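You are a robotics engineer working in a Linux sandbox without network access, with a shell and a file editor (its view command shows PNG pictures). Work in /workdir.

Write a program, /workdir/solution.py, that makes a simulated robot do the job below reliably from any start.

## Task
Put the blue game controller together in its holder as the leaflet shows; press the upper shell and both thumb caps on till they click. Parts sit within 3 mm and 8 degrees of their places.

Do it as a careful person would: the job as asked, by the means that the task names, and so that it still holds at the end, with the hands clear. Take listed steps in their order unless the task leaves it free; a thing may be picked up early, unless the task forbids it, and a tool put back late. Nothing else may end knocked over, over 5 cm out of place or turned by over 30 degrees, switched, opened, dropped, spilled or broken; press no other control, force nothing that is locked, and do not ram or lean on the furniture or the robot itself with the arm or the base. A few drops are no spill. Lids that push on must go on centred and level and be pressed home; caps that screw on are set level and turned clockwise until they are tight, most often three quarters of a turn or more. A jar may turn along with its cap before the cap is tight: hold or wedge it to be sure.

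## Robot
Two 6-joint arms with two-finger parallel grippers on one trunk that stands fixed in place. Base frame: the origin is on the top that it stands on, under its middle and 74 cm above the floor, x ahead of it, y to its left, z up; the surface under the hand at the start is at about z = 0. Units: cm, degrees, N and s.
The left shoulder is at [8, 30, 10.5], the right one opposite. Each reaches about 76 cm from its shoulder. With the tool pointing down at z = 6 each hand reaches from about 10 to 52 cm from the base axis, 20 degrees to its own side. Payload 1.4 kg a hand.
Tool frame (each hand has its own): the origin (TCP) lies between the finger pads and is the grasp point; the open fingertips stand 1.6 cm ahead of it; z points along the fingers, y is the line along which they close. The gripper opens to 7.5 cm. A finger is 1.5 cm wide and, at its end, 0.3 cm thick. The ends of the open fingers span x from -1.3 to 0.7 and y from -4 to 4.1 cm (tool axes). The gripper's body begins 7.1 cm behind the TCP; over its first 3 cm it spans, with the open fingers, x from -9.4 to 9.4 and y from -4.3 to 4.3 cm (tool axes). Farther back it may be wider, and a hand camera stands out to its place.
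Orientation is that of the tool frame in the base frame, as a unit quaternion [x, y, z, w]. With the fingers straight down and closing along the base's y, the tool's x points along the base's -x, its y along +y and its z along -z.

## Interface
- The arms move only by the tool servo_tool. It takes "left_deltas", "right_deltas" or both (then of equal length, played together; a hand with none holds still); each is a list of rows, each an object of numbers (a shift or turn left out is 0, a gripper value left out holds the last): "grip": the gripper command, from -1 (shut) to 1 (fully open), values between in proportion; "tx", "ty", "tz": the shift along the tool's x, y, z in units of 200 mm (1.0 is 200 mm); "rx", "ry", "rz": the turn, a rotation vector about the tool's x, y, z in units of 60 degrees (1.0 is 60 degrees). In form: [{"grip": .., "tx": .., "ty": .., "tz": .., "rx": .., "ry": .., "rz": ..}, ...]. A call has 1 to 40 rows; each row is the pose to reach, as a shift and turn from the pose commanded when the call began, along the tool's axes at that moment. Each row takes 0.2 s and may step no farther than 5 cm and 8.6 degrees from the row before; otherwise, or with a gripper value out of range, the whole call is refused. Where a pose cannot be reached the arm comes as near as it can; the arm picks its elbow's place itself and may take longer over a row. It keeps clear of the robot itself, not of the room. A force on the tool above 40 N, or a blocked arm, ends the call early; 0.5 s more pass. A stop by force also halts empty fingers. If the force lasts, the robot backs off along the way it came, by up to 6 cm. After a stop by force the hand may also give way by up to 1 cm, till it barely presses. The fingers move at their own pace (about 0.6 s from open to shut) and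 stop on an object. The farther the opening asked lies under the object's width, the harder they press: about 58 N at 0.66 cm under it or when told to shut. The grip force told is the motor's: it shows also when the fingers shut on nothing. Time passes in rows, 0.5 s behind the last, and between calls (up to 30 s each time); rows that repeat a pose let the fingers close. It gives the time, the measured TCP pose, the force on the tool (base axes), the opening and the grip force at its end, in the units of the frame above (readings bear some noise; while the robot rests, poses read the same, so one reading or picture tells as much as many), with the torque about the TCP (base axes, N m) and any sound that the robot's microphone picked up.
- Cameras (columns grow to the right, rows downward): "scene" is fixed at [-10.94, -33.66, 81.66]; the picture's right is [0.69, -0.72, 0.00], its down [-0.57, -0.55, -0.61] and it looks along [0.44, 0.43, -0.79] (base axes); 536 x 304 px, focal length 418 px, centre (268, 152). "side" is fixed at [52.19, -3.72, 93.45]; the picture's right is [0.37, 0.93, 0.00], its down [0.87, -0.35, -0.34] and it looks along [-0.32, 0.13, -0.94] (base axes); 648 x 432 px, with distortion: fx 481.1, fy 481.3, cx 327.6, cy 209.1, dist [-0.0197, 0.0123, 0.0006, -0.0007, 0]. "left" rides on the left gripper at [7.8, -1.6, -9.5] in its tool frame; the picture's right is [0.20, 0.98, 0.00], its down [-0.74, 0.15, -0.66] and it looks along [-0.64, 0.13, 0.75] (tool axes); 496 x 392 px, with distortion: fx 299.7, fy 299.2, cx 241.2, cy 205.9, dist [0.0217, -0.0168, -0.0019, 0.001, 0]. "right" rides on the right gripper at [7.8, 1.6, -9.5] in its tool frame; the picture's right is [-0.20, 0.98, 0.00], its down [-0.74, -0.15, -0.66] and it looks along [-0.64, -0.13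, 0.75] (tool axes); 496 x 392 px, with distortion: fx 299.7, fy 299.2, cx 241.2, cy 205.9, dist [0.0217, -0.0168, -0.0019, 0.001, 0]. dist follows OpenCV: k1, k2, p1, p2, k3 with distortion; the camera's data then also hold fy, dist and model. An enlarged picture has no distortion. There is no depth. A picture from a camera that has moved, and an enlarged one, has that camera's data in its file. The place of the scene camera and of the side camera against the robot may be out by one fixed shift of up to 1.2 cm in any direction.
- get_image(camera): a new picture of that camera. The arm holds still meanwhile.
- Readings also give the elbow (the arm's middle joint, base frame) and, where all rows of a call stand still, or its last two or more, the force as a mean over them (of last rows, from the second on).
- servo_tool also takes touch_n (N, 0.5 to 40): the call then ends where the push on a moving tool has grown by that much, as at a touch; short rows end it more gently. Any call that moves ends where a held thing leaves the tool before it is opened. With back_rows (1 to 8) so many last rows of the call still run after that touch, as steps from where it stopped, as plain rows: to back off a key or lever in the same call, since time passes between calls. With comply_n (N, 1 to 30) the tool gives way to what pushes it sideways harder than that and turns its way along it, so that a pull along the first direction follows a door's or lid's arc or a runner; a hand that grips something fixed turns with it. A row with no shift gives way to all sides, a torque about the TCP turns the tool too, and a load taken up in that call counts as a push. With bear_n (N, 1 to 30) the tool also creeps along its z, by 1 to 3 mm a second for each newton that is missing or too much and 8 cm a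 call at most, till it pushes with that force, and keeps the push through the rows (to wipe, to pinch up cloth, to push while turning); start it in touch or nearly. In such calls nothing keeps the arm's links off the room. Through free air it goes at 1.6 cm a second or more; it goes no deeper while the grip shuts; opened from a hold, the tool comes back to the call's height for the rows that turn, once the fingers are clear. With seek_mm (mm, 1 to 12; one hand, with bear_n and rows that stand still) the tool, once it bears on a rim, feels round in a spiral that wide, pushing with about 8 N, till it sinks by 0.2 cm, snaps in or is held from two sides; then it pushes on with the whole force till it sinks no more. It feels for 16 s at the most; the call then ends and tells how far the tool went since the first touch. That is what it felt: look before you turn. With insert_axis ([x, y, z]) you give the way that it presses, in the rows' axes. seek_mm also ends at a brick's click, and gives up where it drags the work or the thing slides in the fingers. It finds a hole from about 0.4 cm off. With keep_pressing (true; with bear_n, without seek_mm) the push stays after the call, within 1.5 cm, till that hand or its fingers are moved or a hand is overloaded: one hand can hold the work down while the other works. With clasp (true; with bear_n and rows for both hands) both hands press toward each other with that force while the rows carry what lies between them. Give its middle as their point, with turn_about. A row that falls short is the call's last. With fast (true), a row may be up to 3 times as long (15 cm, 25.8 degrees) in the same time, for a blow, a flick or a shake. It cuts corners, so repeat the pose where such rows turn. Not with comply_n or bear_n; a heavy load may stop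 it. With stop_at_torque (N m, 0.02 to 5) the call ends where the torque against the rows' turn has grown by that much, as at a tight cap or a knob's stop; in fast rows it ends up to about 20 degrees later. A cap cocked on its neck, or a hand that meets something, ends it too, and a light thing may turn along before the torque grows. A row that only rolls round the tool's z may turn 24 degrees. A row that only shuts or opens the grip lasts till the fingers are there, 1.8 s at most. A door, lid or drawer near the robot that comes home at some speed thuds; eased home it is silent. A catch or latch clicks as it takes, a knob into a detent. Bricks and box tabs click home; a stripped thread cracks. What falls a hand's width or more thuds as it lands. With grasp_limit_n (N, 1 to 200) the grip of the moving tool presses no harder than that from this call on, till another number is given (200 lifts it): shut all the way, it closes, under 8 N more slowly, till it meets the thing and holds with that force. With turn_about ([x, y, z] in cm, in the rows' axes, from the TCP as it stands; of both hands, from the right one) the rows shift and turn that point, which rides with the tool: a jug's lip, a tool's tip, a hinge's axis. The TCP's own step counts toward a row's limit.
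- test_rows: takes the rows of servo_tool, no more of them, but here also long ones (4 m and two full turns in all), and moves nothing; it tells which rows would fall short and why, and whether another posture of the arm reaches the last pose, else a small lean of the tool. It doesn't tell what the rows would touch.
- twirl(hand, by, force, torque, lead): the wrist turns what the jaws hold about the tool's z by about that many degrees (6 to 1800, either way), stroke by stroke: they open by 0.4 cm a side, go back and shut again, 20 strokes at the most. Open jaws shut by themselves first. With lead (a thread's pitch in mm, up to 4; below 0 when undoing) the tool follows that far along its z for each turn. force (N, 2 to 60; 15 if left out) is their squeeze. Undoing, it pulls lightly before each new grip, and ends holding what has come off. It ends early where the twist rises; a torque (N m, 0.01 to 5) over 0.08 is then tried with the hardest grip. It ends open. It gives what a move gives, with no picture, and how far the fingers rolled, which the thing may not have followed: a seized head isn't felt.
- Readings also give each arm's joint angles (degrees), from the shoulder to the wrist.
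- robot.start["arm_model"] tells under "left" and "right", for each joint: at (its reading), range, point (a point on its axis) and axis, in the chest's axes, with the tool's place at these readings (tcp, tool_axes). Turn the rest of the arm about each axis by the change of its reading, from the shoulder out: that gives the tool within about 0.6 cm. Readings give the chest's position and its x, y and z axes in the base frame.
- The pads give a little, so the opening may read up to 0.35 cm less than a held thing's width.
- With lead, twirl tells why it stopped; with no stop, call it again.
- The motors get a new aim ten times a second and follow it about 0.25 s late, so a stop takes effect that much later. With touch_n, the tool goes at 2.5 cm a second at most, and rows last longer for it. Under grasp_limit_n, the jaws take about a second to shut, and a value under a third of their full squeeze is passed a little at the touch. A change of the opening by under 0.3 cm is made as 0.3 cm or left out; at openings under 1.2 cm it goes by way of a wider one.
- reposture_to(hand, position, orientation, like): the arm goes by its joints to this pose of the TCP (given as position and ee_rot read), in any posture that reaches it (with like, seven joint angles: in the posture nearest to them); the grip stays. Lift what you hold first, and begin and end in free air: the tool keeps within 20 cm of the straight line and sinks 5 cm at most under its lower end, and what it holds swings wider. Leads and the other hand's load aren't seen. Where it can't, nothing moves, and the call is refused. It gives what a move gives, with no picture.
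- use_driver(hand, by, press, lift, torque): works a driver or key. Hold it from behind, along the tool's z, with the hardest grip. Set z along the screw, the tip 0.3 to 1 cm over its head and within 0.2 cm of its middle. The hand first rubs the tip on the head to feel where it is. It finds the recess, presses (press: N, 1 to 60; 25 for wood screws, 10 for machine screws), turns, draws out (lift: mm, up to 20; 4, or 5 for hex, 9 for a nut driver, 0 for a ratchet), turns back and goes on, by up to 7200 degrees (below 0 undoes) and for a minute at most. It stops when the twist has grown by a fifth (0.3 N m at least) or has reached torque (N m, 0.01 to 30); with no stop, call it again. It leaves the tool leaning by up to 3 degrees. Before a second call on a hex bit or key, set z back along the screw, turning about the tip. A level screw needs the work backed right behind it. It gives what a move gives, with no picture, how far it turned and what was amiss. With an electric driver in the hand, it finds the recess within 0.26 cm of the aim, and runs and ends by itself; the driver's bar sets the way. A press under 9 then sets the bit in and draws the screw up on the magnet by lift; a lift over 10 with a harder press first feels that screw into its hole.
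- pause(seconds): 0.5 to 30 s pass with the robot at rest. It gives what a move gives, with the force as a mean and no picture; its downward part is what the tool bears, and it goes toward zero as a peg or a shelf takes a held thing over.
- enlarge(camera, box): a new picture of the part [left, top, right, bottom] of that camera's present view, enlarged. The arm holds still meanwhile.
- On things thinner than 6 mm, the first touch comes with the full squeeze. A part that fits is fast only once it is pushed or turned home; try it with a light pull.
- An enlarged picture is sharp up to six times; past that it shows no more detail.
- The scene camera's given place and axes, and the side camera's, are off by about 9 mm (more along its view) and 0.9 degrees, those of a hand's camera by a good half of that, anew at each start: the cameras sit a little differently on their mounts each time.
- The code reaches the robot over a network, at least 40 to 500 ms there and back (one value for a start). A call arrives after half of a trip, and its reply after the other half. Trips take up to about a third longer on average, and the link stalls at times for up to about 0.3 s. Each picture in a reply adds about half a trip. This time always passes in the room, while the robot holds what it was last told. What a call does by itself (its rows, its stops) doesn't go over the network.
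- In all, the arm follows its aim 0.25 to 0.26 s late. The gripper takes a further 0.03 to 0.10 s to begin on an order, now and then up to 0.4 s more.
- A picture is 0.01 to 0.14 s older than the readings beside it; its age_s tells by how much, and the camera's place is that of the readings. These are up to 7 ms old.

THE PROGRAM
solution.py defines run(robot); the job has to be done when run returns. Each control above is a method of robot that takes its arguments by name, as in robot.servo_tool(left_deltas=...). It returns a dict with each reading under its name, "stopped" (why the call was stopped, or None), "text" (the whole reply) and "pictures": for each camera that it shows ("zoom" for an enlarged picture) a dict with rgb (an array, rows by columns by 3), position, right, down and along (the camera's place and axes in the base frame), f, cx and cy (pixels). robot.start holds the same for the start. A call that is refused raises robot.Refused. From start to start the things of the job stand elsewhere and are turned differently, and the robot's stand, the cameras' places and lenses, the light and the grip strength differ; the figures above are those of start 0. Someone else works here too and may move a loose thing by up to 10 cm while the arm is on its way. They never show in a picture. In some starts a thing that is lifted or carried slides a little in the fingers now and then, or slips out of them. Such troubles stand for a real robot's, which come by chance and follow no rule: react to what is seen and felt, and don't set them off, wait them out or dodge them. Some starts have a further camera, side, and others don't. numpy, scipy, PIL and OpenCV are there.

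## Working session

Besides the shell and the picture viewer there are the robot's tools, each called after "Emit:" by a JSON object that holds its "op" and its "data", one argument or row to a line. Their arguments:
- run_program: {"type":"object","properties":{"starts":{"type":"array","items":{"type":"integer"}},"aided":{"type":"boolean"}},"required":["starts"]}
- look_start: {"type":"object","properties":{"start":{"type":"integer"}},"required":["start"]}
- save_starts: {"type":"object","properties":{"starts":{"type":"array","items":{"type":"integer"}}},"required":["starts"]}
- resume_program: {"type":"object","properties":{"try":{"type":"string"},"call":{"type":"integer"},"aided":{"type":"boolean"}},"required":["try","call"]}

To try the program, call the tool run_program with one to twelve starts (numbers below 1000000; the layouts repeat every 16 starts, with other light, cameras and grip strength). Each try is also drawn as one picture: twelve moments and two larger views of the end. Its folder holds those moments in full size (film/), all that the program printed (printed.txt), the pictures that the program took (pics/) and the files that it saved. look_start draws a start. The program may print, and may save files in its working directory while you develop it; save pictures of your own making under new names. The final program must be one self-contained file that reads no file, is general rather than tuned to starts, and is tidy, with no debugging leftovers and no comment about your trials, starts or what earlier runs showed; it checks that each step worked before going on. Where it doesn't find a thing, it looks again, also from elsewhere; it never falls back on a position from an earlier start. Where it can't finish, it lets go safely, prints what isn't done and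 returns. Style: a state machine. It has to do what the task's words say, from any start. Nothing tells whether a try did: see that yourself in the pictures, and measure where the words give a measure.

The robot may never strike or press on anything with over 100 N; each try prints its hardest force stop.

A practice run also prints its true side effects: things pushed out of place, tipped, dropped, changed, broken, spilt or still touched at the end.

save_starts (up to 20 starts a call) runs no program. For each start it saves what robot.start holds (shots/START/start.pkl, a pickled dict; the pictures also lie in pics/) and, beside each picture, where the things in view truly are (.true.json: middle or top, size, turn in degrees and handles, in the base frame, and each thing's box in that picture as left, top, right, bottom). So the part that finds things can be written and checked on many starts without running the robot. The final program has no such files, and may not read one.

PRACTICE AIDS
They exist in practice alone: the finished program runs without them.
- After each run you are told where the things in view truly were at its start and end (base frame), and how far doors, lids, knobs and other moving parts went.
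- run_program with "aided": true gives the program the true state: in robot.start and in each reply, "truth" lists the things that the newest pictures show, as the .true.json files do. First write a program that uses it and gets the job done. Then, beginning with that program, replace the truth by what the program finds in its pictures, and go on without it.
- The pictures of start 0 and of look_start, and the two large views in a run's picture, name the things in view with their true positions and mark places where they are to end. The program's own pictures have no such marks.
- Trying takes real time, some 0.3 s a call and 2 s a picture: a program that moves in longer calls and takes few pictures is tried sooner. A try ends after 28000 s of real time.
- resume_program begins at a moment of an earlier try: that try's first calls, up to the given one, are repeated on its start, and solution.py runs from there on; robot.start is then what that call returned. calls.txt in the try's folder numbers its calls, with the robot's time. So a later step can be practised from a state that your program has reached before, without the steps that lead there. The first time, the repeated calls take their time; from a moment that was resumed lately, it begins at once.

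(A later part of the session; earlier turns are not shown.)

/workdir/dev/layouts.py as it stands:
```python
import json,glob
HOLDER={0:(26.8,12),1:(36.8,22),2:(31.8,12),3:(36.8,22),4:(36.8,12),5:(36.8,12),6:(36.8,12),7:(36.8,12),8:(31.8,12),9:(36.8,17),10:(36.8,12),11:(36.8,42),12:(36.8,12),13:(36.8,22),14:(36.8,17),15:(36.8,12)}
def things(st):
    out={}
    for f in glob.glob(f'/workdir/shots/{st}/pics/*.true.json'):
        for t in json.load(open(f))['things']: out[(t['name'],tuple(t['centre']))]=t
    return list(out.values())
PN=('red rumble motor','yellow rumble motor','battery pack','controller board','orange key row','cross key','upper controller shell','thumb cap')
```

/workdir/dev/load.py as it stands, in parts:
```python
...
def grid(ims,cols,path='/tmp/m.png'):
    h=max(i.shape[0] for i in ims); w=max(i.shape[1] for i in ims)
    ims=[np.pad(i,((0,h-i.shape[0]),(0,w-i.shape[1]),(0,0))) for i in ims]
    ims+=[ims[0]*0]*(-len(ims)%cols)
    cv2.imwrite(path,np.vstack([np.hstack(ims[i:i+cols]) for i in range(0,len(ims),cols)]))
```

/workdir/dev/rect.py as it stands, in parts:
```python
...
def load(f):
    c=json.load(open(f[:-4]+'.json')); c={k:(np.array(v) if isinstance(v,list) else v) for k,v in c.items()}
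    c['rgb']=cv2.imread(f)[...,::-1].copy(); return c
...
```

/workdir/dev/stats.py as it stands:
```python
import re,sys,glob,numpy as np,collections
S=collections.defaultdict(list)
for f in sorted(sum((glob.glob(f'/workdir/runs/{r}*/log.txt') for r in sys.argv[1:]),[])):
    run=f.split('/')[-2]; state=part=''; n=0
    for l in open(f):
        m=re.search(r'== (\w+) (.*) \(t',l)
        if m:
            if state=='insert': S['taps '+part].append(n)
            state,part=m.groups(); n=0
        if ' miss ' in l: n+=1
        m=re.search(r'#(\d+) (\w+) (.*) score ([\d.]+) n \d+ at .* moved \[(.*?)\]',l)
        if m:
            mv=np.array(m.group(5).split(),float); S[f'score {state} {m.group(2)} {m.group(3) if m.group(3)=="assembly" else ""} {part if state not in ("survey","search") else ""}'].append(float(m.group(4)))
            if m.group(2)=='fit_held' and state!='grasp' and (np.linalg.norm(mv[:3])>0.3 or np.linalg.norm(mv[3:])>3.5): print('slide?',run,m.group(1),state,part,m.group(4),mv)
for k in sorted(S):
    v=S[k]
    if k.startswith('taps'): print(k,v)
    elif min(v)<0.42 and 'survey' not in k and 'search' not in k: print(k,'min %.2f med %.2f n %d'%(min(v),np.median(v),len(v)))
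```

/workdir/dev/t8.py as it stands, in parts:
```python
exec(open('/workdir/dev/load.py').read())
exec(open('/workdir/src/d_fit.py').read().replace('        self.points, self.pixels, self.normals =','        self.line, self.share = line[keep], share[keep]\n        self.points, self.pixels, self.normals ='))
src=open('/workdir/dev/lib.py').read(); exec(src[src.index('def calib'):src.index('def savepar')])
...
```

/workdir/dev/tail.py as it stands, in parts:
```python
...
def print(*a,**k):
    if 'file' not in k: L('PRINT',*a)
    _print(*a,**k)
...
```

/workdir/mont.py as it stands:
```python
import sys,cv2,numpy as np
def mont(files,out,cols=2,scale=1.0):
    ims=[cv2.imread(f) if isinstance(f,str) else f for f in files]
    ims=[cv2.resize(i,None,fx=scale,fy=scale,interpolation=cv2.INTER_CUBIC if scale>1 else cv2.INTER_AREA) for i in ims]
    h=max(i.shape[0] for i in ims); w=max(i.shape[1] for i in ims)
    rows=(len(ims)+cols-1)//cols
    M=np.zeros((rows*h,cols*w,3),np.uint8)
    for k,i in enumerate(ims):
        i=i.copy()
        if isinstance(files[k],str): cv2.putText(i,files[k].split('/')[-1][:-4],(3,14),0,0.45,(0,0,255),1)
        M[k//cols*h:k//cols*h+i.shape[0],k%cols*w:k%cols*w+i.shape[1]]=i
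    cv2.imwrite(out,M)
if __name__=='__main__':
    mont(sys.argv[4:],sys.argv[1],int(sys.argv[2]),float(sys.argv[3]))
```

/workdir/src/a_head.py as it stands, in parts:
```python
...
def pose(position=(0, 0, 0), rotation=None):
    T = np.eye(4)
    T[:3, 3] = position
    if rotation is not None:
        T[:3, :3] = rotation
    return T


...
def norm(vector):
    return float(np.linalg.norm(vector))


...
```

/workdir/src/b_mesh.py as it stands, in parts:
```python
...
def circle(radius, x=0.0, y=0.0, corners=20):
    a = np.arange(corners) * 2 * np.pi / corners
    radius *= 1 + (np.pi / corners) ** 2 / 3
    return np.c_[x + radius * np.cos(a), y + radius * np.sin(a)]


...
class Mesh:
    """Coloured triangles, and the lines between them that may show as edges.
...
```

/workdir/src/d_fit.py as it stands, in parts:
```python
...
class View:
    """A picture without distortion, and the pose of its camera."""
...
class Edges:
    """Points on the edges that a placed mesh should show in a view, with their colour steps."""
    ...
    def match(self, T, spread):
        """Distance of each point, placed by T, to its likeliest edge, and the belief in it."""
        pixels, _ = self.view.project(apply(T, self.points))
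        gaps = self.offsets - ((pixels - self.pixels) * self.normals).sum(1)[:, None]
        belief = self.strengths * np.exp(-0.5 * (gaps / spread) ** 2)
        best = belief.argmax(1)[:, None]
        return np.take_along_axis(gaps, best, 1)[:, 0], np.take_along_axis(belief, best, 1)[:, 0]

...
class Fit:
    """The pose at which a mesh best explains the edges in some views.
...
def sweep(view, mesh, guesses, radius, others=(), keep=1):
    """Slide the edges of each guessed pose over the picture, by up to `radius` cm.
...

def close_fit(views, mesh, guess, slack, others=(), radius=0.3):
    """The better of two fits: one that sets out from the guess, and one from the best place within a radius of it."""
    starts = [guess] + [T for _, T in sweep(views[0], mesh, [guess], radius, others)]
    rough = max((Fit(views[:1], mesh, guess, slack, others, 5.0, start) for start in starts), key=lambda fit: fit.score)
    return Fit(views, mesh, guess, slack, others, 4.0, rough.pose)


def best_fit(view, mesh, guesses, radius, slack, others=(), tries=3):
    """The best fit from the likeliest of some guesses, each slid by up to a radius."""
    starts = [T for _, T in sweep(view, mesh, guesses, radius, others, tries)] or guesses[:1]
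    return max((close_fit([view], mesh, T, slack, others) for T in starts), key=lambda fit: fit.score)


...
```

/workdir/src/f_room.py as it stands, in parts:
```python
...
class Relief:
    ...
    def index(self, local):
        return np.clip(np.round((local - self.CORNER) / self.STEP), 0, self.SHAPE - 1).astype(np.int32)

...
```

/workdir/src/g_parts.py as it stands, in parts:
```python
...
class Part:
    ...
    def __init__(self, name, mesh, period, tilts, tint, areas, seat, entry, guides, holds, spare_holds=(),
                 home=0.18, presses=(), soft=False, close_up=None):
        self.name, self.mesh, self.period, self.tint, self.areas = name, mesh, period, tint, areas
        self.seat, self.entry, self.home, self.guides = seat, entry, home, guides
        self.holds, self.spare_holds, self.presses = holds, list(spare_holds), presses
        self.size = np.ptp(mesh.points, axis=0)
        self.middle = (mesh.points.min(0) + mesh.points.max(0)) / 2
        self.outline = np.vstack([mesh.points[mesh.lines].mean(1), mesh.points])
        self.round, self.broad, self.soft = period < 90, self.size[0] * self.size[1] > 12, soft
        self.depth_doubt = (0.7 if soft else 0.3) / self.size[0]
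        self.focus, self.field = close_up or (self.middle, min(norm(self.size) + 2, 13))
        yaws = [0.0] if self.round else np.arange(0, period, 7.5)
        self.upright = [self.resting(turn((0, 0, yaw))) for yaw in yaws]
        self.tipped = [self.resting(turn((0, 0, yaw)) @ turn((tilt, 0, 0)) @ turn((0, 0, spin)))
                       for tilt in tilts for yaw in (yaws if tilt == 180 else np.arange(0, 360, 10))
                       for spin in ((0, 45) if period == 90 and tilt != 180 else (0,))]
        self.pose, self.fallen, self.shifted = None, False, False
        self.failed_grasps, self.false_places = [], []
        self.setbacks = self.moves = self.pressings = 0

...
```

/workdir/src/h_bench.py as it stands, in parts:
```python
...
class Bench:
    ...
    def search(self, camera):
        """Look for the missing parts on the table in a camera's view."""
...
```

```bash
cd /workdir && for s in 2 4 5 8; do echo "--- $s"; grep -B7 -A3 "PRINT" runs/036_start$s/log.txt | sed 's/ err .*//; s/  */ /g' | cut -c1-170 | grep -v "== \(finish\|inspect\)" | head -42; done
```

```text
--- 2
[150 233s] reckoned off [0.02 0.02 0.04] shift [ 0. -0.01 -0.01]
[150 233s] truth [33.5, 12.1, 1.5] 90.0 0 [0.9, 2.0]
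[150 233s] == next_part battery (t 0)
[150 233s] == plan board (t 0)
[150 235s] move left board cost 2.5 (90, 2.4, [0.0, -0.8]) open 4.0 tool yaw 49 tilt 13 from [39.93 34.04 1.26] tilt 17 spot (array([16.5, 0. ]), -150, 0) 
[150 235s] == approach board (t 0)
[153 242s] #88 locate board score 0.17 n 407 at [38.53 37.89 0.29] yaw 101.0 tilt 0.4 moved [ 0.06 0.12 0.29 -0.13 0.37 -4. ] left
[153 242s] PRINT board: the board isn't where it was seen
[153 242s] == recover board (t 0)
[159 246s] truth controller board [35.4, 40.1, 1.1] -28.0 0 [0.0, 2.1] hand [38.45 33.4 7.31] 3.99
[161 247s] == plan board (t 151)
--
[390 488s] miss [ 0.05 0.01 0.69 -0.06 -0.48 0.01] F [ 2.2 -1. 7.8] grip [ 0.04 -0.38 0.44 -3.36 1.15 0.83]
[394 494s] #186 fit_held cross key score 0.43 n 394 at [33.09 12.3 3.08] yaw -90.2 tilt 0.4 moved [-0.02 0. 0.02 0.11 -0.01 -0.03] 
[394 494s] #187 measure assembly score 0.66 n 981 at [31.98 12.33 0.01] yaw -90.2 tilt 0.1 moved [-0.03 -0.01 0.01 0.06 0.07 -0.03] 
[394 494s] miss [ 0.09 -0.02 0.7 0.1 -0.44 0.01] F [ 1.4 -1.2 7.1] grip [ 0.04 -0.39 0.45 -3.35 1.26 0.8 ]
[398 499s] #188 fit_held cross key score 0.42 n 382 at [33.16 12.35 3.09] yaw -90.1 tilt 0.4 moved [-0.02 0. 0.02 0.06 0.02 0.09] 
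[398 500s] #189 measure assembly score 0.65 n 986 at [32.05 12.37 0.03] yaw -90.2 tilt 0.1 moved [0.04 0.03 0.03 0.04 0.05 0.04] 
[398 500s] miss [ 0.09 -0.01 0.7 0.12 -0.47 0.06] F [ 3. -1.8 7.9] grip [ 0.03 -0.39 0.45 -3.37 1.32 0.88]
[398 500s] PRINT cross key: it doesn't go into its seat
[398 500s] == recover cross key (t 0)
[404 505s] truth cross key [33.1, 12.0, 3.6] -1.0 4 [2.6, 4.5] hand [33.4 12.4 5.27] 2.1
[406 508s] == set_aside cross key (t 352)
--
[510 632s] miss [ 0. -0. 0.68 -0.19 -0.49 0.02] F [ 2. -1.6 8.1] grip [ 0.03 -0.29 0.53 -2.92 1.28 0.57]
[514 637s] #236 fit_held cross key score 0.43 n 370 at [33.05 12.2 3.04] yaw -90.2 tilt 0.3 moved [-0.01 -0.01 0.02 -0.13 0.01 0.13] 
[514 638s] #237 measure assembly score 0.65 n 957 at [31.95 12.26 -0.01] yaw -90.3 tilt 0.0 moved [-0.06 -0.08 -0.01 0.01 0.03 -0.13] 
[514 638s] miss [ 0.07 -0.05 0.69 -0.22 -0.27 0.15] F [ 2.1 -1.4 9.3] grip [ 0.04 -0.29 0.54 -2.93 1.15 0.7 ]
[518 642s] #238 fit_held cross key score 0.43 n 390 at [33.07 12.38 3.1 ] yaw -90.5 tilt 0.3 moved [-0.05 0. 0.04 0.16 0.31 -0.09] 
[518 643s] #239 measure assembly score 0.65 n 947 at [32.02 12.4 0.01] yaw -90.0 tilt 0.1 moved [ 0.01 0.06 0.01 -0. 0.11 0.18] 
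[518 643s] miss [ 0.04 -0.01 0.7 -0.28 -0.1 -0.46] F [ 0.5 -1.3 7.5] grip [ 0.03 -0.31 0.55 -3.25 1.31 0.61]
[518 643s] PRINT cross key: it doesn't go into its seat
[518 643s] == recover cross key (t 0)
[524 648s] truth cross key [33.1, 12.1, 3.6] -2.0 4 [2.6, 4.6] hand [33.3 12.41 5.17] 2.13
[526 651s] == set_aside cross key (t 446)
--
[831 1033s] #355 sight_seat assembly score 0.76 n 481 at [32.01 12.32 0.01] yaw -90.4 tilt 0.0 moved [-0. -0.02 0.01 0. 0.03 -0.14] 
[831 1033s] #356 sits left thumb cap score 0.56 n 230 at [33.93 7.25 3.16] yaw -90.2 tilt 0.6 moved [ 0.1 -0.08 -0.23 -0.06 0.64 0. ] 
[831 1033s] reckoned off [-0. -0.04 -0.02] shift [-0.11 0.04 0.22]
[831 1034s] truth [33.5, 6.9, 4.3] -115.0 0 [3.4, 5.1]
[831 1034s] == next_part right thumb cap (t 0)
[833 1036s] PRINT the controller is assembled
--- 4
[64 214s] found left thumb cap (array([48.51, 8.08, 0. ]), 0)
[64 214s] found right thumb cap None
[64 214s] == next_part red motor (t 0)
[64 214s] == plan red motor (t 0)
[64 214s] move left red motor cost 3.6 (60, 1.98, [0.0, 0.0]) open 3.6 tool yaw -15 tilt 0 from [39.52 39.82 0. ] tilt 0 spot None 
[64 214s] == approach red motor (t 0)
[67 217s] #58 locate red motor score 0.05 n 129 at [43.4 37.52 0.05] yaw 0.0 tilt 0.0 moved [0.38 0.05 0.05 0. 0. 0. ] left
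[67 217s] PRINT red motor: the red motor isn't where it was seen
[67 217s] == recover red motor (t 0)
[73 221s] truth red rumble motor [44.8, 37.5, 1.2] 69.0 0 [0.0, 2.3] hand [39.53 39.84 7.32] 3.61
[75 222s] == plan red motor (t 125)
--
[714 1109s] #362 sight_seat assembly score 0.61 n 604 at [36.97 12.37 -0.02] yaw -91.0 tilt 0.1 moved [ 0.05 -0.1 -0.02 0.04 -0.11 -0.58] 
[714 1109s] #363 sits left thumb cap score 0.70 n 221 at [38.85 7.51 3.16] yaw -90.4 tilt 0.6 moved [ 0.14 0.06 -0.23 -0.04 0.58 0. ] 
[714 1109s] reckoned off [ 0.05 -0.03 -0. ] shift [-0.1 -0.09 0.22]
[714 1109s] truth [38.5, 6.9, 4.3] -85.0 0 [3.4, 5.1]
[714 1109s] == next_part right thumb cap (t 0)
[716 1111s] PRINT the controller is assembled
[716 1111s] END
--- 5
[37 137s] found left thumb cap (array([15.54, 7.68, 0. ]), 0)
[37 137s] found right thumb cap None
[37 137s] == next_part red motor (t 0)
[37 137s] == plan red motor (t 0)
[37 140s] move left red motor cost 2.2 (90, 1.98, [0.0, 0.0]) open 3.6 tool yaw 30 tilt 15 from [12.38 -1.03 0. ] tilt 0 spot (array([16.5, 2.5]), -90, 0) 
[37 140s] == approach red motor (t 0)
[40 146s] #44 locate red motor score 0.01 n 107 at [16.35 -1.11 0.01] yaw 0.0 tilt 0.0 moved [ 0.25 -0.04 0.01 0. 0. 0. ] left
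[40 146s] PRINT red motor: the red motor isn't where it was seen
[40 146s] == recover red motor (t 0)
[46 150s] truth red rumble motor [15.9, 4.5, 1.2] 61.0 0 [0.0, 2.3] hand [13.57 -0.35 7.3 ] 3.6
[48 151s] == plan red motor (t 71)
--
[654 934s] #269 sight_seat assembly score 0.62 n 612 at [36.56 11.81 -0.01] yaw -90.1 tilt 0.1 moved [-0.02 -0.09 -0.01 0.05 -0.01 -0.09] 
[654 934s] #270 sits left thumb cap score 0.63 n 226 at [38.54 6.97 3.13] yaw -90.0 tilt 0.7 moved [ 0.13 0.07 -0.26 -0.23 0.64 0. ] 
[654 934s] reckoned off [ 0.03 -0.01 -0.01] shift [-0.12 -0.08 0.25]
[654 935s] truth [38.6, 16.9, 4.3] 174.0 0 [3.4, 5.1]
[654 935s] == next_part right thumb cap (t 0)
[656 937s] PRINT the controller is assembled
[656 937s] END
--- 8
[372 497s] miss [-0.04 -0. 0.69 -0.73 -0.49 -0.16] F [ 3. -2.5 7.9] grip [ 0.04 -0.26 0.55 -3.02 0.87 0.63]
[376 502s] #188 fit_held cross key score 0.43 n 360 at [32.33 11.38 3.03] yaw -90.1 tilt 0.5 moved [ 0. 0. -0.01 0.03 0.06 0.03] 
[376 503s] #189 measure assembly score 0.66 n 954 at [31.34 11.37 -0.01] yaw -90.0 tilt 0.1 moved [-0.03 -0.03 -0.01 0.07 0.05 -0.01] 
[376 503s] miss [-0.05 0.01 0.69 -0.53 -0.14 -0.11] F [ 1.5 -1. 7.7] grip [ 0.04 -0.26 0.54 -3.08 0.91 0.66]
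[380 508s] #190 fit_held cross key score 0.44 n 362 at [32.38 11.44 3.02] yaw -90.1 tilt 0.6 moved [ 0.01 0. -0. 0.11 -0.13 0.03] 
[380 509s] #191 measure assembly score 0.66 n 959 at [31.39 11.43 -0.02] yaw -89.9 tilt 0.1 moved [ 0.02 0.02 -0.02 -0.06 0.02 0.06] 
[380 509s] miss [-0.04 0.01 0.69 -0.48 -0.28 -0.14] F [ 1.8 -0.9 9.6] grip [ 0.04 -0.26 0.55 -2.96 1.01 0.69]
[380 509s] PRINT cross key: it doesn't go into its seat
[380 509s] == recover cross key (t 0)
[386 515s] truth cross key [33.0, 12.1, 3.6] -1.0 4 [2.6, 4.5] hand [32.52 11.51 5.16] 2.13
[388 519s] == set_aside cross key (t 359)
--
[721 959s] #310 sight_seat assembly score 0.76 n 441 at [31.4 11.48 -0.03] yaw -90.0 tilt 0.0 moved [ 0.03 0.07 -0.03 0.03 -0.01 0.03] 
[721 959s] #311 sits left thumb cap score 0.60 n 238 at [33.29 6.32 3.14] yaw -90.0 tilt 0.9 moved [ 0.09 -0.08 -0.25 -0.2 0.89 0. ] 
[721 959s] reckoned off [-0. -0.06 -0.04] shift [-0.1 0.02 0.2 ]
[721 959s] truth [33.5, 17.0, 4.3] 66.0 0 [3.4, 5.1]
[721 959s] == next_part right thumb cap (t 0)
[723 961s] PRINT the controller is assembled
[723 961s] END
```

```bash
cd /workdir && awk '/== come_down cross key/{c++} c==1' runs/036_start2/log.txt | grep -v "measure assembly" | sed 's/ err .*//; s/  */ /g' | cut -c1-150 | head -36; ls runs/036_start2/f | grep -n "cross" | head -20
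```

```text
[320 406s] == come_down cross key (t 0)
[322 407s] #152 come_down cross key score 0.61 n 547 at [11.29 9.29 -0.04] yaw -157.7 tilt 0.2 moved [ 0.04 -0.04 -0.04 -0.17 0. 0.1 ] 
[324 408s] #153 come_down cross key score 0.53 n 537 at [11.25 9.28 -0.05] yaw -157.7 tilt 0.1 moved [-0.03 -0.03 -0.05 -0.06 0.05 -0.01] 
[326 410s] #154 come_down cross key score 0.53 n 527 at [11.26 9.29 -0.03] yaw -157.7 tilt 0.1 moved [ 0. 0.01 -0.03 -0.03 0.06 0.02] 
[330 412s] == grasp cross key (t 298)
[332 413s] #155 fit_held cross key score 0.50 n 438 at [11.26 9.3 -0.01] yaw -157.5 tilt 0.4 moved [-0.01 0.01 -0.01 0. 0.45 0.18] 
[333 415s] == carry cross key (t 301)
[337 418s] #156 fit_held cross key score 0.50 n 369 at [32.98 12.32 6.23] yaw -90.1 tilt 0.3 moved [-0.01 0. -0.02 0.11 0.05 0.06] 
[337 419s] miss [-0.08 -0. 4.17 -0.17 0.13 0.18] F [-2.3 1.9 -2.3] grip [ 0. 0. 0.03 -0.09 -0.26 0.13]
[337 419s] == insert cross key (t 0)
[341 424s] #158 fit_held cross key score 0.43 n 385 at [32.75 12.23 3.38] yaw -89.8 tilt 2.4 moved [-0.3 -0.04 0.32 0.62 2.38 0.3 ] 
[341 425s] miss [-0.13 -0.08 0.77 0.35 2.39 0.2 ] F [-0.4 -0.9 0.1] grip [ 0.01 -0.13 0.12 -2.47 0.35 0.43]
[344 427s] #160 fit_held cross key score 0.43 n 405 at [32.71 12.33 3.14] yaw -89.8 tilt 1.6 moved [-0.31 -0.04 0.35 0.68 1.05 0.43] 
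[344 428s] miss [-0.2 0.01 0.57 0.84 1.3 0.33] F [ 2. -1.6 1.6] grip [ 0.01 -0.23 0.22 -3.53 1.03 0.84]
[347 430s] #162 fit_held cross key score 0.43 n 397 at [32.77 12.22 3.18] yaw -90.6 tilt 0.3 moved [-0.17 -0.03 0.22 -0.04 -0.21 0.01] 
[347 431s] miss [-0.11 0.02 0.66 0.19 0.41 -0.4 ] F [ 5.2 -2.8 0.8] grip [ 0.02 -0.27 0.29 -3.32 1. 0.86]
[350 434s] #164 fit_held cross key score 0.45 n 390 at [32.88 12.39 3.05] yaw -90.5 tilt 0.2 moved [-0.12 -0.02 0.15 -0.08 -0.08 -0.1 ] 
[350 435s] miss [-0.08 -0.03 0.62 0.05 0.21 -0.48] F [0.9 0.2 0.1] grip [ 0.03 -0.3 0.33 -3.24 0.91 0.75]
[354 439s] #166 fit_held cross key score 0.45 n 391 at [32.95 12.26 2.98] yaw -90.3 tilt 0.9 moved [-0.04 -0.01 0.06 -0.1 -0.41 -0. ] 
[354 440s] miss [-0.05 -0.04 0.61 -0.42 -1.02 -0.21] F [ 4.1 -2. 5.9] grip [ 0.03 -0.3 0.35 -2.83 0.82 0.75]
[358 445s] #168 fit_held cross key score 0.45 n 395 at [32.8 12.38 3.05] yaw -90.2 tilt 0.4 moved [-0.09 -0.01 0.1 0.22 0.41 0.08] 
[358 446s] miss [-0.19 0.04 0.63 0.28 0.27 0.15] F [0.9 0. 6.4] grip [ 0.03 -0.34 0.38 -3.24 1.04 0.83]
[362 450s] #170 fit_held cross key score 0.45 n 386 at [32.87 12.41 3.05] yaw -90.1 tilt 0.2 moved [-0.05 -0.01 0.06 -0.05 -0.07 -0.01] 
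[362 451s] miss [-0.19 0.03 0.65 0.14 0.11 0.01] F [ 2.9 -1.9 7.9] grip [ 0.04 -0.35 0.4 -3.18 0.98 0.82]
[366 455s] #172 fit_held cross key score 0.44 n 396 at [33.04 12.27 3.07] yaw -90.0 tilt 0.3 moved [-0.05 -0.01 0.06 0.01 0.1 0.02] 
[366 456s] miss [ 0.01 -0.07 0.67 -0.03 -0.23 0.13] F [ 1.4 -1.1 6.2] grip [ 0.04 -0.36 0.42 -3.28 1. 0.84]
[370 460s] #174 fit_held cross key score 0.45 n 388 at [33. 12.31 2.99] yaw -90.3 tilt 0.4 moved [ 0.03 0. -0.02 -0.1 -0.5 -0.17] 
[370 461s] miss [-0.06 -0.02 0.66 -0.03 -0.52 -0.06] F [ 1.9 -1.2 6.2] grip [ 0.04 -0.34 0.41 -2.78 0.89 0.67]
[374 465s] #176 fit_held cross key score 0.45 n 390 at [33.03 12.3 3.04] yaw -90.2 tilt 0.0 moved [-0.04 -0. 0.03 0.02 0.56 0.09] 
[374 466s] miss [ 0.01 -0.04 0.67 0.13 0.01 0.1 ] F [ 2.4 -1.9 11.2] grip [ 0.04 -0.37 0.41 -3.33 0.91 0.76]
[378 471s] #178 fit_held cross key score 0.44 n 389 at [33.07 12.29 3.08] yaw -90.1 tilt 0.3 moved [-0.02 -0. 0.03 0.07 -0.04 0. ] 
[378 472s] miss [ 0.01 -0.04 0.68 -0. -0.36 0.16] F [ 3.1 -2. 8.5] grip [ 0.04 -0.37 0.43 -3.3 0.99 0.77]
[382 477s] #180 fit_held cross key score 0.45 n 391 at [33.02 12.3 3.08] yaw -90.0 tilt 0.3 moved [-0.03 -0. 0.04 0.2 0.07 0.04] 
[382 477s] miss [ 0.01 -0.04 0.69 0.18 -0.29 0.23] F [ 1.9 -1.7 6.8] grip [ 0.04 -0.38 0.44 -3.37 1.19 0.8 ]
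[386 482s] #182 fit_held cross key score 0.43 n 389 at [33.05 12.42 3.01] yaw -90.4 tilt 0.8 moved [ 0.03 0. -0.03 -0.16 -0.32 -0.09] 
[386 483s] miss [-0.02 0.04 0.68 -0.08 -0.67 -0.2 ] F [ 0.3 -1.1 7.5] grip [ 0.04 -0.37 0.43 -3.05 1.03 0.71]
19:010_locate_cross_key_0.17.jpg
20:010_locate_cross_key_0.17.pkl
23:012_locate_cross_key_0.11.jpg
24:012_locate_cross_key_0.11.pkl
47:024_locate_cross_key_0.66.jpg
48:024_locate_cross_key_0.66.pkl
295:148_locate_cross_key_0.62.jpg
296:148_locate_cross_key_0.62.pkl
299:150_locate_cross_key_0.65.jpg
300:150_locate_cross_key_0.65.pkl
303:152_come_down_cross_key_0.61.jpg
304:152_come_down_cross_key_0.61.pkl
305:153_come_down_cross_key_0.53.jpg
306:153_come_down_cross_key_0.53.pkl
307:154_come_down_cross_key_0.53.jpg
308:154_come_down_cross_key_0.53.pkl
309:155_fit_held_cross_key_0.50.jpg
310:155_fit_held_cross_key_0.50.pkl
311:156_fit_held_cross_key_0.50.jpg
312:156_fit_held_cross_key_0.50.pkl
```

```bash
cd /workdir && python3 - <<'E'
exec(open('/workdir/dev/load.py').read())
def loadfit(p):
    d=pickle.load(open(p,'rb')); vs=[]
    for v in d['views']:
        V=View.__new__(View); V.rgb=cv2.imdecode(v['jpg'],1).astype(np.float32); V.height,V.width=V.rgb.shape[:2]; V.f,V.centre,V.pose=v['f'],v['centre'],v['pose']; vs.append(V)
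    def M(x): m=Mesh(); vars(m).update(x); return m
    return vs,M(d['mesh']),d['guess'],d['slack'],[(M(m),T) for m,T in d['others']],d['pose']
ims=[]
for n in (156,158):
    vs,mesh,guess,slack,others,P=loadfit(glob.glob(f'/workdir/runs/036_start2/f/{n}_*.pkl')[0])
    v=vs[0]; v2=View.__new__(View); vars(v2).update(vars(v)); v2.rgb=v.rgb*2
    for T in (guess,P):
        im=np.clip(255*(np.maximum(v2.rgb,0)/255)**0.8,0,255).astype('u1')[...,::-1].copy(); im=cv2.resize(im,None,fx=1.4,fy=1.4,interpolation=cv2.INTER_CUBIC)
        e=Edges(v,mesh,T,others,spacing=4); e.search(3); g,b=e.match(T,1.2)
        for p,bb in zip(e.pixels,b): cv2.circle(im,tuple(np.round((p+0.5)*1.4-0.5).astype(int)),1,(0,255,0) if bb>0.4 else (0,0,255),-1)
        print(n,b.mean()); ims.append(im)
grid(ims,2)
E
```

```text
156 0.411970680641733
156 0.4982832842605575
158 0.4853750362343722
158 0.4234399862315734
```

View /tmp/m.png

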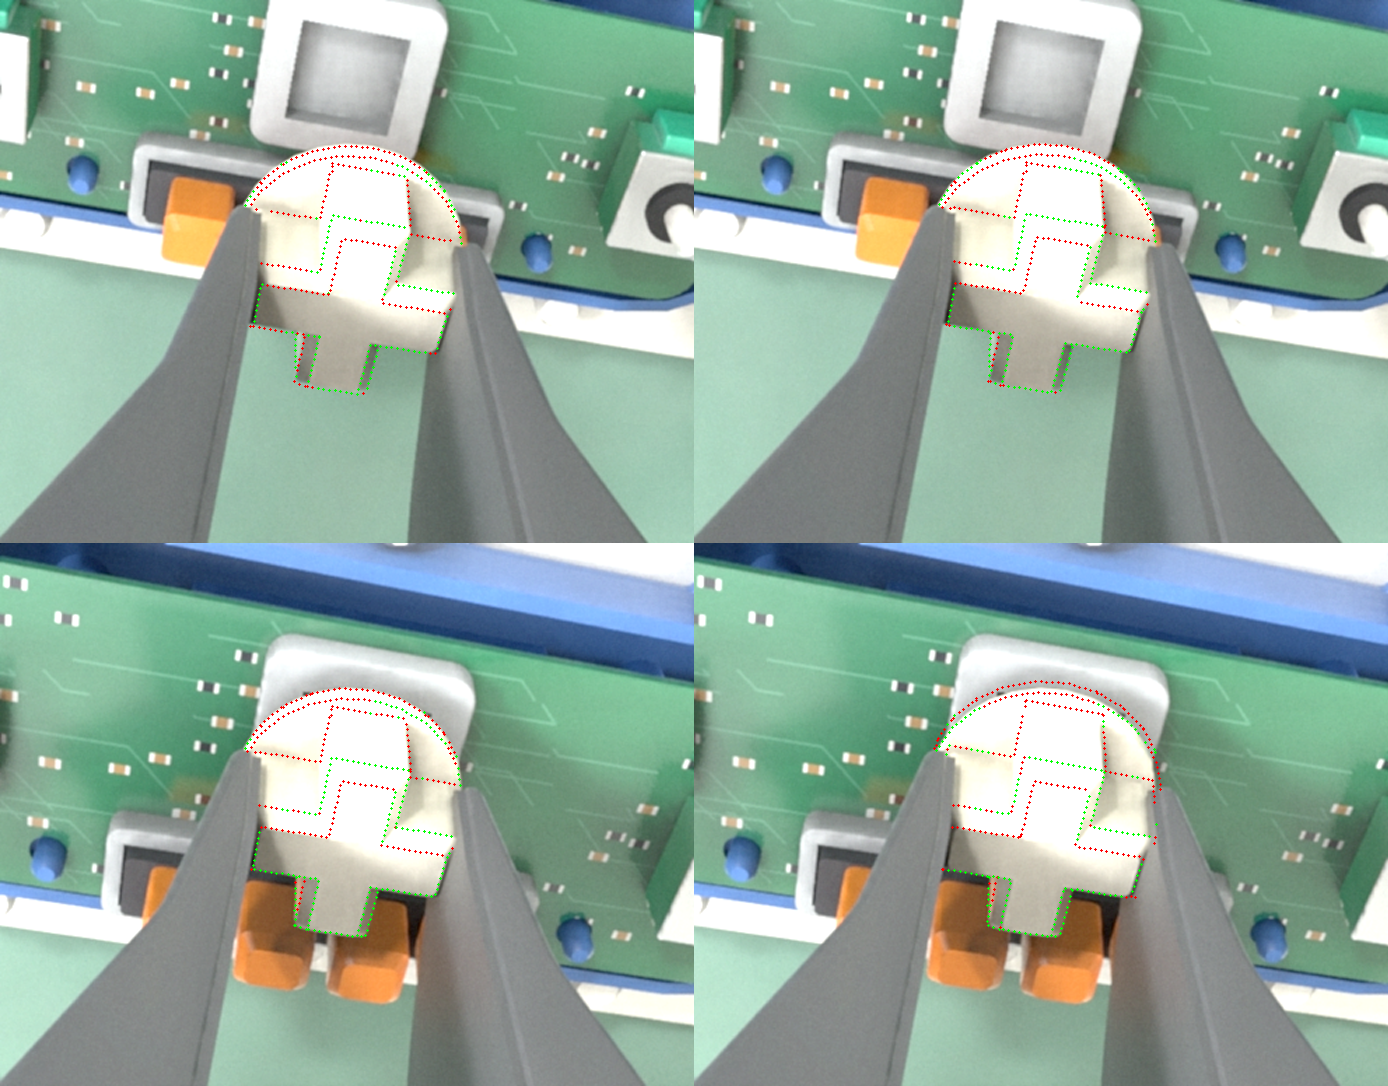

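```bash
cd /workdir && cat >> dev/load.py <<'E'
def loadfit(p):
    d=pickle.load(open(p,'rb')); vs=[]
    for v in d['views']:
        V=View.__new__(View); V.rgb=cv2.imdecode(v['jpg'],1).astype(np.float32); V.height,V.width=V.rgb.shape[:2]; V.f,V.centre,V.pose=v['f'],v['centre'],v['pose']; vs.append(V)
    def M(x): m=Mesh(); vars(m).update(x); return m
    return vs,M(d['mesh']),d['guess'],d['slack'],[(M(m),T) for m,T in d['others']],d['pose']
E
cat > /tmp/c.py <<'E'
exec(open('/workdir/dev/load.py').read())
def cf2(views, mesh, guess, slack, others=(), radius=0.3):
    starts = [(2.0, guess), (5.0, guess)] + [(5.0,T) for _, T in sweep(views[0], mesh, [guess], radius, others)]
    rough = max((Fit(views[:1], mesh, guess, slack, others, *start) for start in starts), key=lambda fit: fit.score)
    return Fit(views, mesh, guess, slack, others, 4.0 if views[1:] else 2.0, rough.pose)
import collections
R=collections.defaultdict(list)
fs=sorted(glob.glob('/workdir/runs/036_start*/f/*fit_held*.pkl'))[int(sys.argv[1])::2]
for f in fs:
    vs,mesh,guess,slack,others,P=loadfit(f); name=f.split('fit_held_')[1][:-9]; old=float(f[-8:-4])
    n=cf2(vs,mesh,guess,slack,others); d=lambda T: norm(T[:3,3]-vs[0].pose[:3,3])-norm(guess[:3,3]-vs[0].pose[:3,3])
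    R[name].append((old,n.score,d(P),d(n.pose)))
    if abs(d(P)-d(n.pose))>0.12: print(f[14:],np.round(R[name][-1],2))
for k,v in R.items(): v=np.array(v); print(k,len(v),'score',v[:,:2].mean(0),'depth mean',v[:,2:].mean(0),'rms',np.sqrt((v[:,2:]**2).mean(0)))
E
time (python3 /tmp/c.py 0 > /tmp/o0 & python3 /tmp/c.py 1 > /tmp/o1; wait); cat /tmp/o0 /tmp/o1
```

```text
036_start2/f/138_fit_held_key_row_0.49.pkl [ 0.49  0.73 -0.13  0.23]
036_start2/f/158_fit_held_cross_key_0.43.pkl [ 0.43  0.49 -0.44 -0.03]
036_start2/f/206_fit_held_cross_key_0.41.pkl [ 0.41  0.5  -0.32 -0.08]
036_start5/f/150_fit_held_key_row_0.25.pkl [ 0.25  0.24 -0.17  0.  ]
036_start8/f/160_fit_held_cross_key_0.39.pkl [ 0.39  0.48 -0.33 -0.02]
red_motor 24 score [0.66 0.66] depth mean [0.03 0.02] rms [0.07 0.07]
yellow_motor 33 score [0.67 0.67] depth mean [0. 0.] rms [0.03 0.03]
battery 22 score [0.81 0.82] depth mean [-0.02 -0.02] rms [0.03 0.03]
board 25 score [0.68 0.68] depth mean [0. 0.] rms [0.02 0.02]
key_row 21 score [0.67 0.68] depth mean [-0.01  0.02] rms [0.09 0.09]
cross_key 46 score [0.48 0.48] depth mean [-0.05 -0.03] rms [0.18 0.16]
upper_shell 24 score [0.68 0.68] depth mean [-0.01 -0.01] rms [0.04 0.04]
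assembly 53 score [0.54 0.54] depth mean [-0.18 -0.18] rms [0.2 0.2]
036_start10/f/205_fit_held_assembly_0.35.pkl [ 0.35  0.36 -0.38 -0.25]
036_start2/f/160_fit_held_cross_key_0.43.pkl [ 0.43  0.48 -0.47  0.11]
036_start2/f/208_fit_held_cross_key_0.42.pkl [ 0.42  0.5  -0.37 -0.  ]
036_start8/f/162_fit_held_cross_key_0.42.pkl [ 0.42  0.48 -0.3   0.1 ]
red_motor 24 score [0.66 0.66] depth mean [0.01 0.01] rms [0.05 0.05]
yellow_motor 30 score [0.67 0.67] depth mean [0. 0.] rms [0.02 0.02]
battery 23 score [0.8 0.8] depth mean [-0.02 -0.02] rms [0.03 0.03]
board 27 score [0.69 0.69] depth mean [-0.01 -0.  ] rms [0.02 0.02]
key_row 19 score [0.66 0.66] depth mean [-0.01 -0.  ] rms [0.1  0.09]
cross_key 47 score [0.48 0.49] depth mean [-0.05 -0.03] rms [0.15 0.12]
upper_shell 24 score [0.68 0.68] depth mean [0. 0.] rms [0.02 0.02]
assembly 54 score [0.53 0.53] depth mean [-0.19 -0.19] rms [0.21 0.21]
real	0m59.675s
user	1m56.752s
sys	0m1.101s
```

```bash
cd /workdir && python3 - <<'E'
p='src/d_fit.py'; s=open(p).read()
a=s.index("def close_fit("); b=s.index("def best_fit(")
s=s[:a]+'''def close_fit(views, mesh, guess, slack, others=(), radius=0.3):
    """The best of a few fits that set out from a guess, and from the best place within a radius of it."""
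    starts = [(2.0, guess), (5.0, guess)] + [(5.0, T) for _, T in sweep(views[0], mesh, [guess], radius, others)]
    rough = max((Fit(views[:1], mesh, guess, slack, others, *start) for start in starts), key=lambda fit: fit.score)
    return Fit(views, mesh, guess, slack, others, 4.0 if views[1:] else 2.0, rough.pose)


'''+s[b:]
open(p,'w').write(s)
p='src/g_parts.py'; s=open(p).read()
s=s.replace("(0.7 if soft else 0.3) / self.size[0]","(0.7 if soft else 0.45) / self.size[0]")
open(p,'w').write(s)
E
python3 dev/stats.py 036 2>&1 | tail -40; grep -B12 -A12 "#150 " runs/036_start5/log.txt | sed 's/ err .*//; s/  */ /g' | cut -c1-170; python3 mont.py /tmp/m.png 2 1 runs/036_start5/f/14[6-9]*.jpg runs/036_start5/f/150*.jpg
```

```text
slide? 036_start10 188 set_aside left thumb cap 0.51 [-0.06  0.33  0.28 -0.38  0.11  0.  ]
slide? 036_start10 205 insert left thumb cap 0.35 [-0.22  0.07  0.31 -1.02 -0.95 -0.  ]
slide? 036_start10 207 insert left thumb cap 0.37 [-0.17  0.04  0.32 -0.68 -1.09 -0.  ]
slide? 036_start10 209 insert left thumb cap 0.38 [-0.16  0.03  0.26 -0.62 -0.58 -0.01]
slide? 036_start10 211 insert left thumb cap 0.39 [-0.14  0.01  0.28 -0.99 -0.61 -0.01]
slide? 036_start2 134 insert key row 0.61 [-0.18 -0.01  0.06 -0.04  4.93  0.03]
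slide? 036_start2 138 insert key row 0.49 [-0.18 -0.    0.03  0.01  4.88 -0.12]
slide? 036_start2 140 insert key row 0.62 [ 0.17  0.   -0.01  0.06 -4.6   0.14]
slide? 036_start2 142 insert key row 0.74 [ 0.27  0.03 -0.09  0.33 -5.82  0.28]
slide? 036_start2 158 insert cross key 0.43 [-0.3  -0.04  0.32  0.62  2.38  0.3 ]
slide? 036_start2 160 insert cross key 0.43 [-0.31 -0.04  0.35  0.68  1.05  0.43]
slide? 036_start2 191 set_aside cross key 0.44 [ 0.03 -0.44 -0.42 -2.97  1.36 -0.7 ]
slide? 036_start2 206 carry cross key 0.41 [-0.23 -0.03  0.23  0.19  1.8   0.19]
slide? 036_start2 208 insert cross key 0.42 [-0.23 -0.03  0.29  0.46  0.37  0.14]
slide? 036_start2 210 insert cross key 0.44 [-0.2  -0.03  0.24  0.15  0.33  0.12]
slide? 036_start2 241 set_aside cross key 0.45 [ 0.03 -0.44 -0.42 -3.12  1.18 -0.44]
slide? 036_start5 152 set_aside key row 0.27 [-0.24 -0.1   0.25  1.28 -0.12 -1.17]
slide? 036_start5 228 insert left thumb cap 0.45 [-0.26  0.1   0.42 -0.64 -1.38 -0.01]
slide? 036_start5 230 insert left thumb cap 0.52 [-0.17  0.08  0.31 -0.27 -1.15 -0.  ]
slide? 036_start7 261 insert right thumb cap 0.57 [-0.2  -0.02  0.23  0.32  0.98 -0.  ]
slide? 036_start8 160 insert cross key 0.39 [-0.22 -0.06  0.25  0.14  2.05  0.23]
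slide? 036_start8 164 insert cross key 0.43 [-0.22 -0.05  0.28  0.62  0.77  0.45]
slide? 036_start8 193 set_aside cross key 0.43 [ 0.06 -0.38 -0.42 -2.4   1.34 -0.56]
score approach locate  board min 0.17 med 0.74 n 13
score approach locate  red motor min 0.01 med 0.69 n 11
score carry fit_held  cross key min 0.41 med 0.50 n 9
score grasp fit_held  key row min 0.25 med 0.72 n 8
score insert fit_held  cross key min 0.39 med 0.45 n 70
score insert fit_held assembly left thumb cap min 0.35 med 0.52 n 38
score set_aside fit_held  key row min 0.27 med 0.53 n 2
taps battery [3, 4, 3, 5, 5, 3, 4]
taps board [5, 3, 3, 4, 3, 3, 5]
taps cross key [3, 16, 16, 3, 4, 3, 4, 16, 5]
taps key row [4, 7, 3, 3, 3, 4]
taps left thumb cap [14, 3, 6, 4, 3, 8]
taps red motor [3, 3, 3, 3, 5, 6, 4, 3]
taps right thumb cap [6, 7, 6, 5, 6, 5]
taps upper shell [5, 5, 5, 5, 3, 3]
taps yellow motor [6, 5, 6, 3, 6, 6, 4, 9]
[284 416s] == next_part board (t 0)
[284 416s] == plan key row (t 0)
[284 416s] move right key row cost 8.1 (0, 0.84, [-1.2, 0.0]) open 2.4 tool yaw 20 tilt 35 from [ 59.59 -13.92 0. ] tilt 0 spot (array([19. , -2.5]), 30, 0) 
[284 416s] == approach key row (t 0)
[289 421s] #145 locate key row score 0.63 n 118 at [ 60.25 -12.66 1.11] yaw 27.5 tilt 0.0 moved [-1.95 -1.22 1.11 -0.01 -0.03 -2.49] right
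[290 423s] move right key row cost 9.1 (0, 0.84, [-1.2, 0.0]) open 2.4 tool yaw 23 tilt 35 from [ 60.25 -12.66 -0. ] tilt 0 spot (array([19. , -2.5]), 30, 0) AT
[291 423s] truth [59.8, -13.0, 0.9] -153.0 0 [0.0, 1.7]
[291 423s] == come_down key row (t 0)
[293 425s] #147 come_down key row score 0.58 n 267 at [ 60.17 -12.48 -0.08] yaw 27.4 tilt 0.1 moved [-0.07 0.18 -0.08 -0.03 -0.04 -0.14] 
[295 426s] #148 come_down key row score 0.58 n 243 at [ 60.08 -12.71 -0.02] yaw 27.0 tilt 0.0 moved [-0.09 -0.24 -0.02 -0.03 -0.03 -0.33] 
[297 428s] #149 come_down key row score 0.59 n 179 at [ 59.84 -12.49 -0.09] yaw 26.8 tilt 0.0 moved [-0.24 0.22 -0.09 -0.04 0. -0.22] 
[301 430s] == grasp key row (t 337)
[303 432s] #150 fit_held key row score 0.25 n 156 at [ 59.79 -12.61 0.19] yaw 23.7 tilt 0.5 moved [-0.08 -0.07 0.2 0.29 0.44 -3.07] 
[304 434s] == set_aside key row (t 340)
[308 440s] #152 fit_held key row score 0.27 n 160 at [16.07 -6.2 6.28] yaw 29.0 tilt 1.0 moved [-0.24 -0.1 0.25 1.28 -0.12 -1.17] 
[315 447s] == plan key row (t 355)
[315 447s] move left key row cost 0.1 (90, 4.39, [0.0, 0.0]) open 6.0 tool yaw -60 tilt 0 from [18.93 -2.48 0. ] tilt 0 spot None 
[315 447s] == approach key row (t 355)
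[320 453s] #153 locate key row score 0.83 n 216 at [20.16 -4.56 0.22] yaw 33.8 tilt 0.0 moved [ -0.15 0.26 0.22 -0.01 -0. -11.21] left
[321 454s] move left key row cost -2.4 (90, 4.39, [0.0, 0.0]) open 6.0 tool yaw -56 tilt 0 from [20.16 -4.56 -0. ] tilt 0 spot None AT
[322 454s] truth [20.2, -4.1, 0.9] -146.0 0 [0.0, 1.7]
[322 454s] == come_down key row (t 0)
[324 456s] #155 come_down key row score 0.83 n 442 at [20.32 -4.43 0.04] yaw -146.0 tilt 0.1 moved [ 0.17 0.13 0.04 -0.02 0.09 0.25] 
[326 457s] #156 come_down key row score 0.81 n 461 at [20.26 -4.46 -0.04] yaw -146.0 tilt 0.1 moved [-0.07 -0.04 -0.04 -0.07 0.03 -0.07] 
[328 458s] #157 come_down key row score 0.77 n 461 at [20.27 -4.51 0.02] yaw -146.0 tilt 0.1 moved [ 0.01 -0.05 0.02 -0.09 0.04 0.03] 
```

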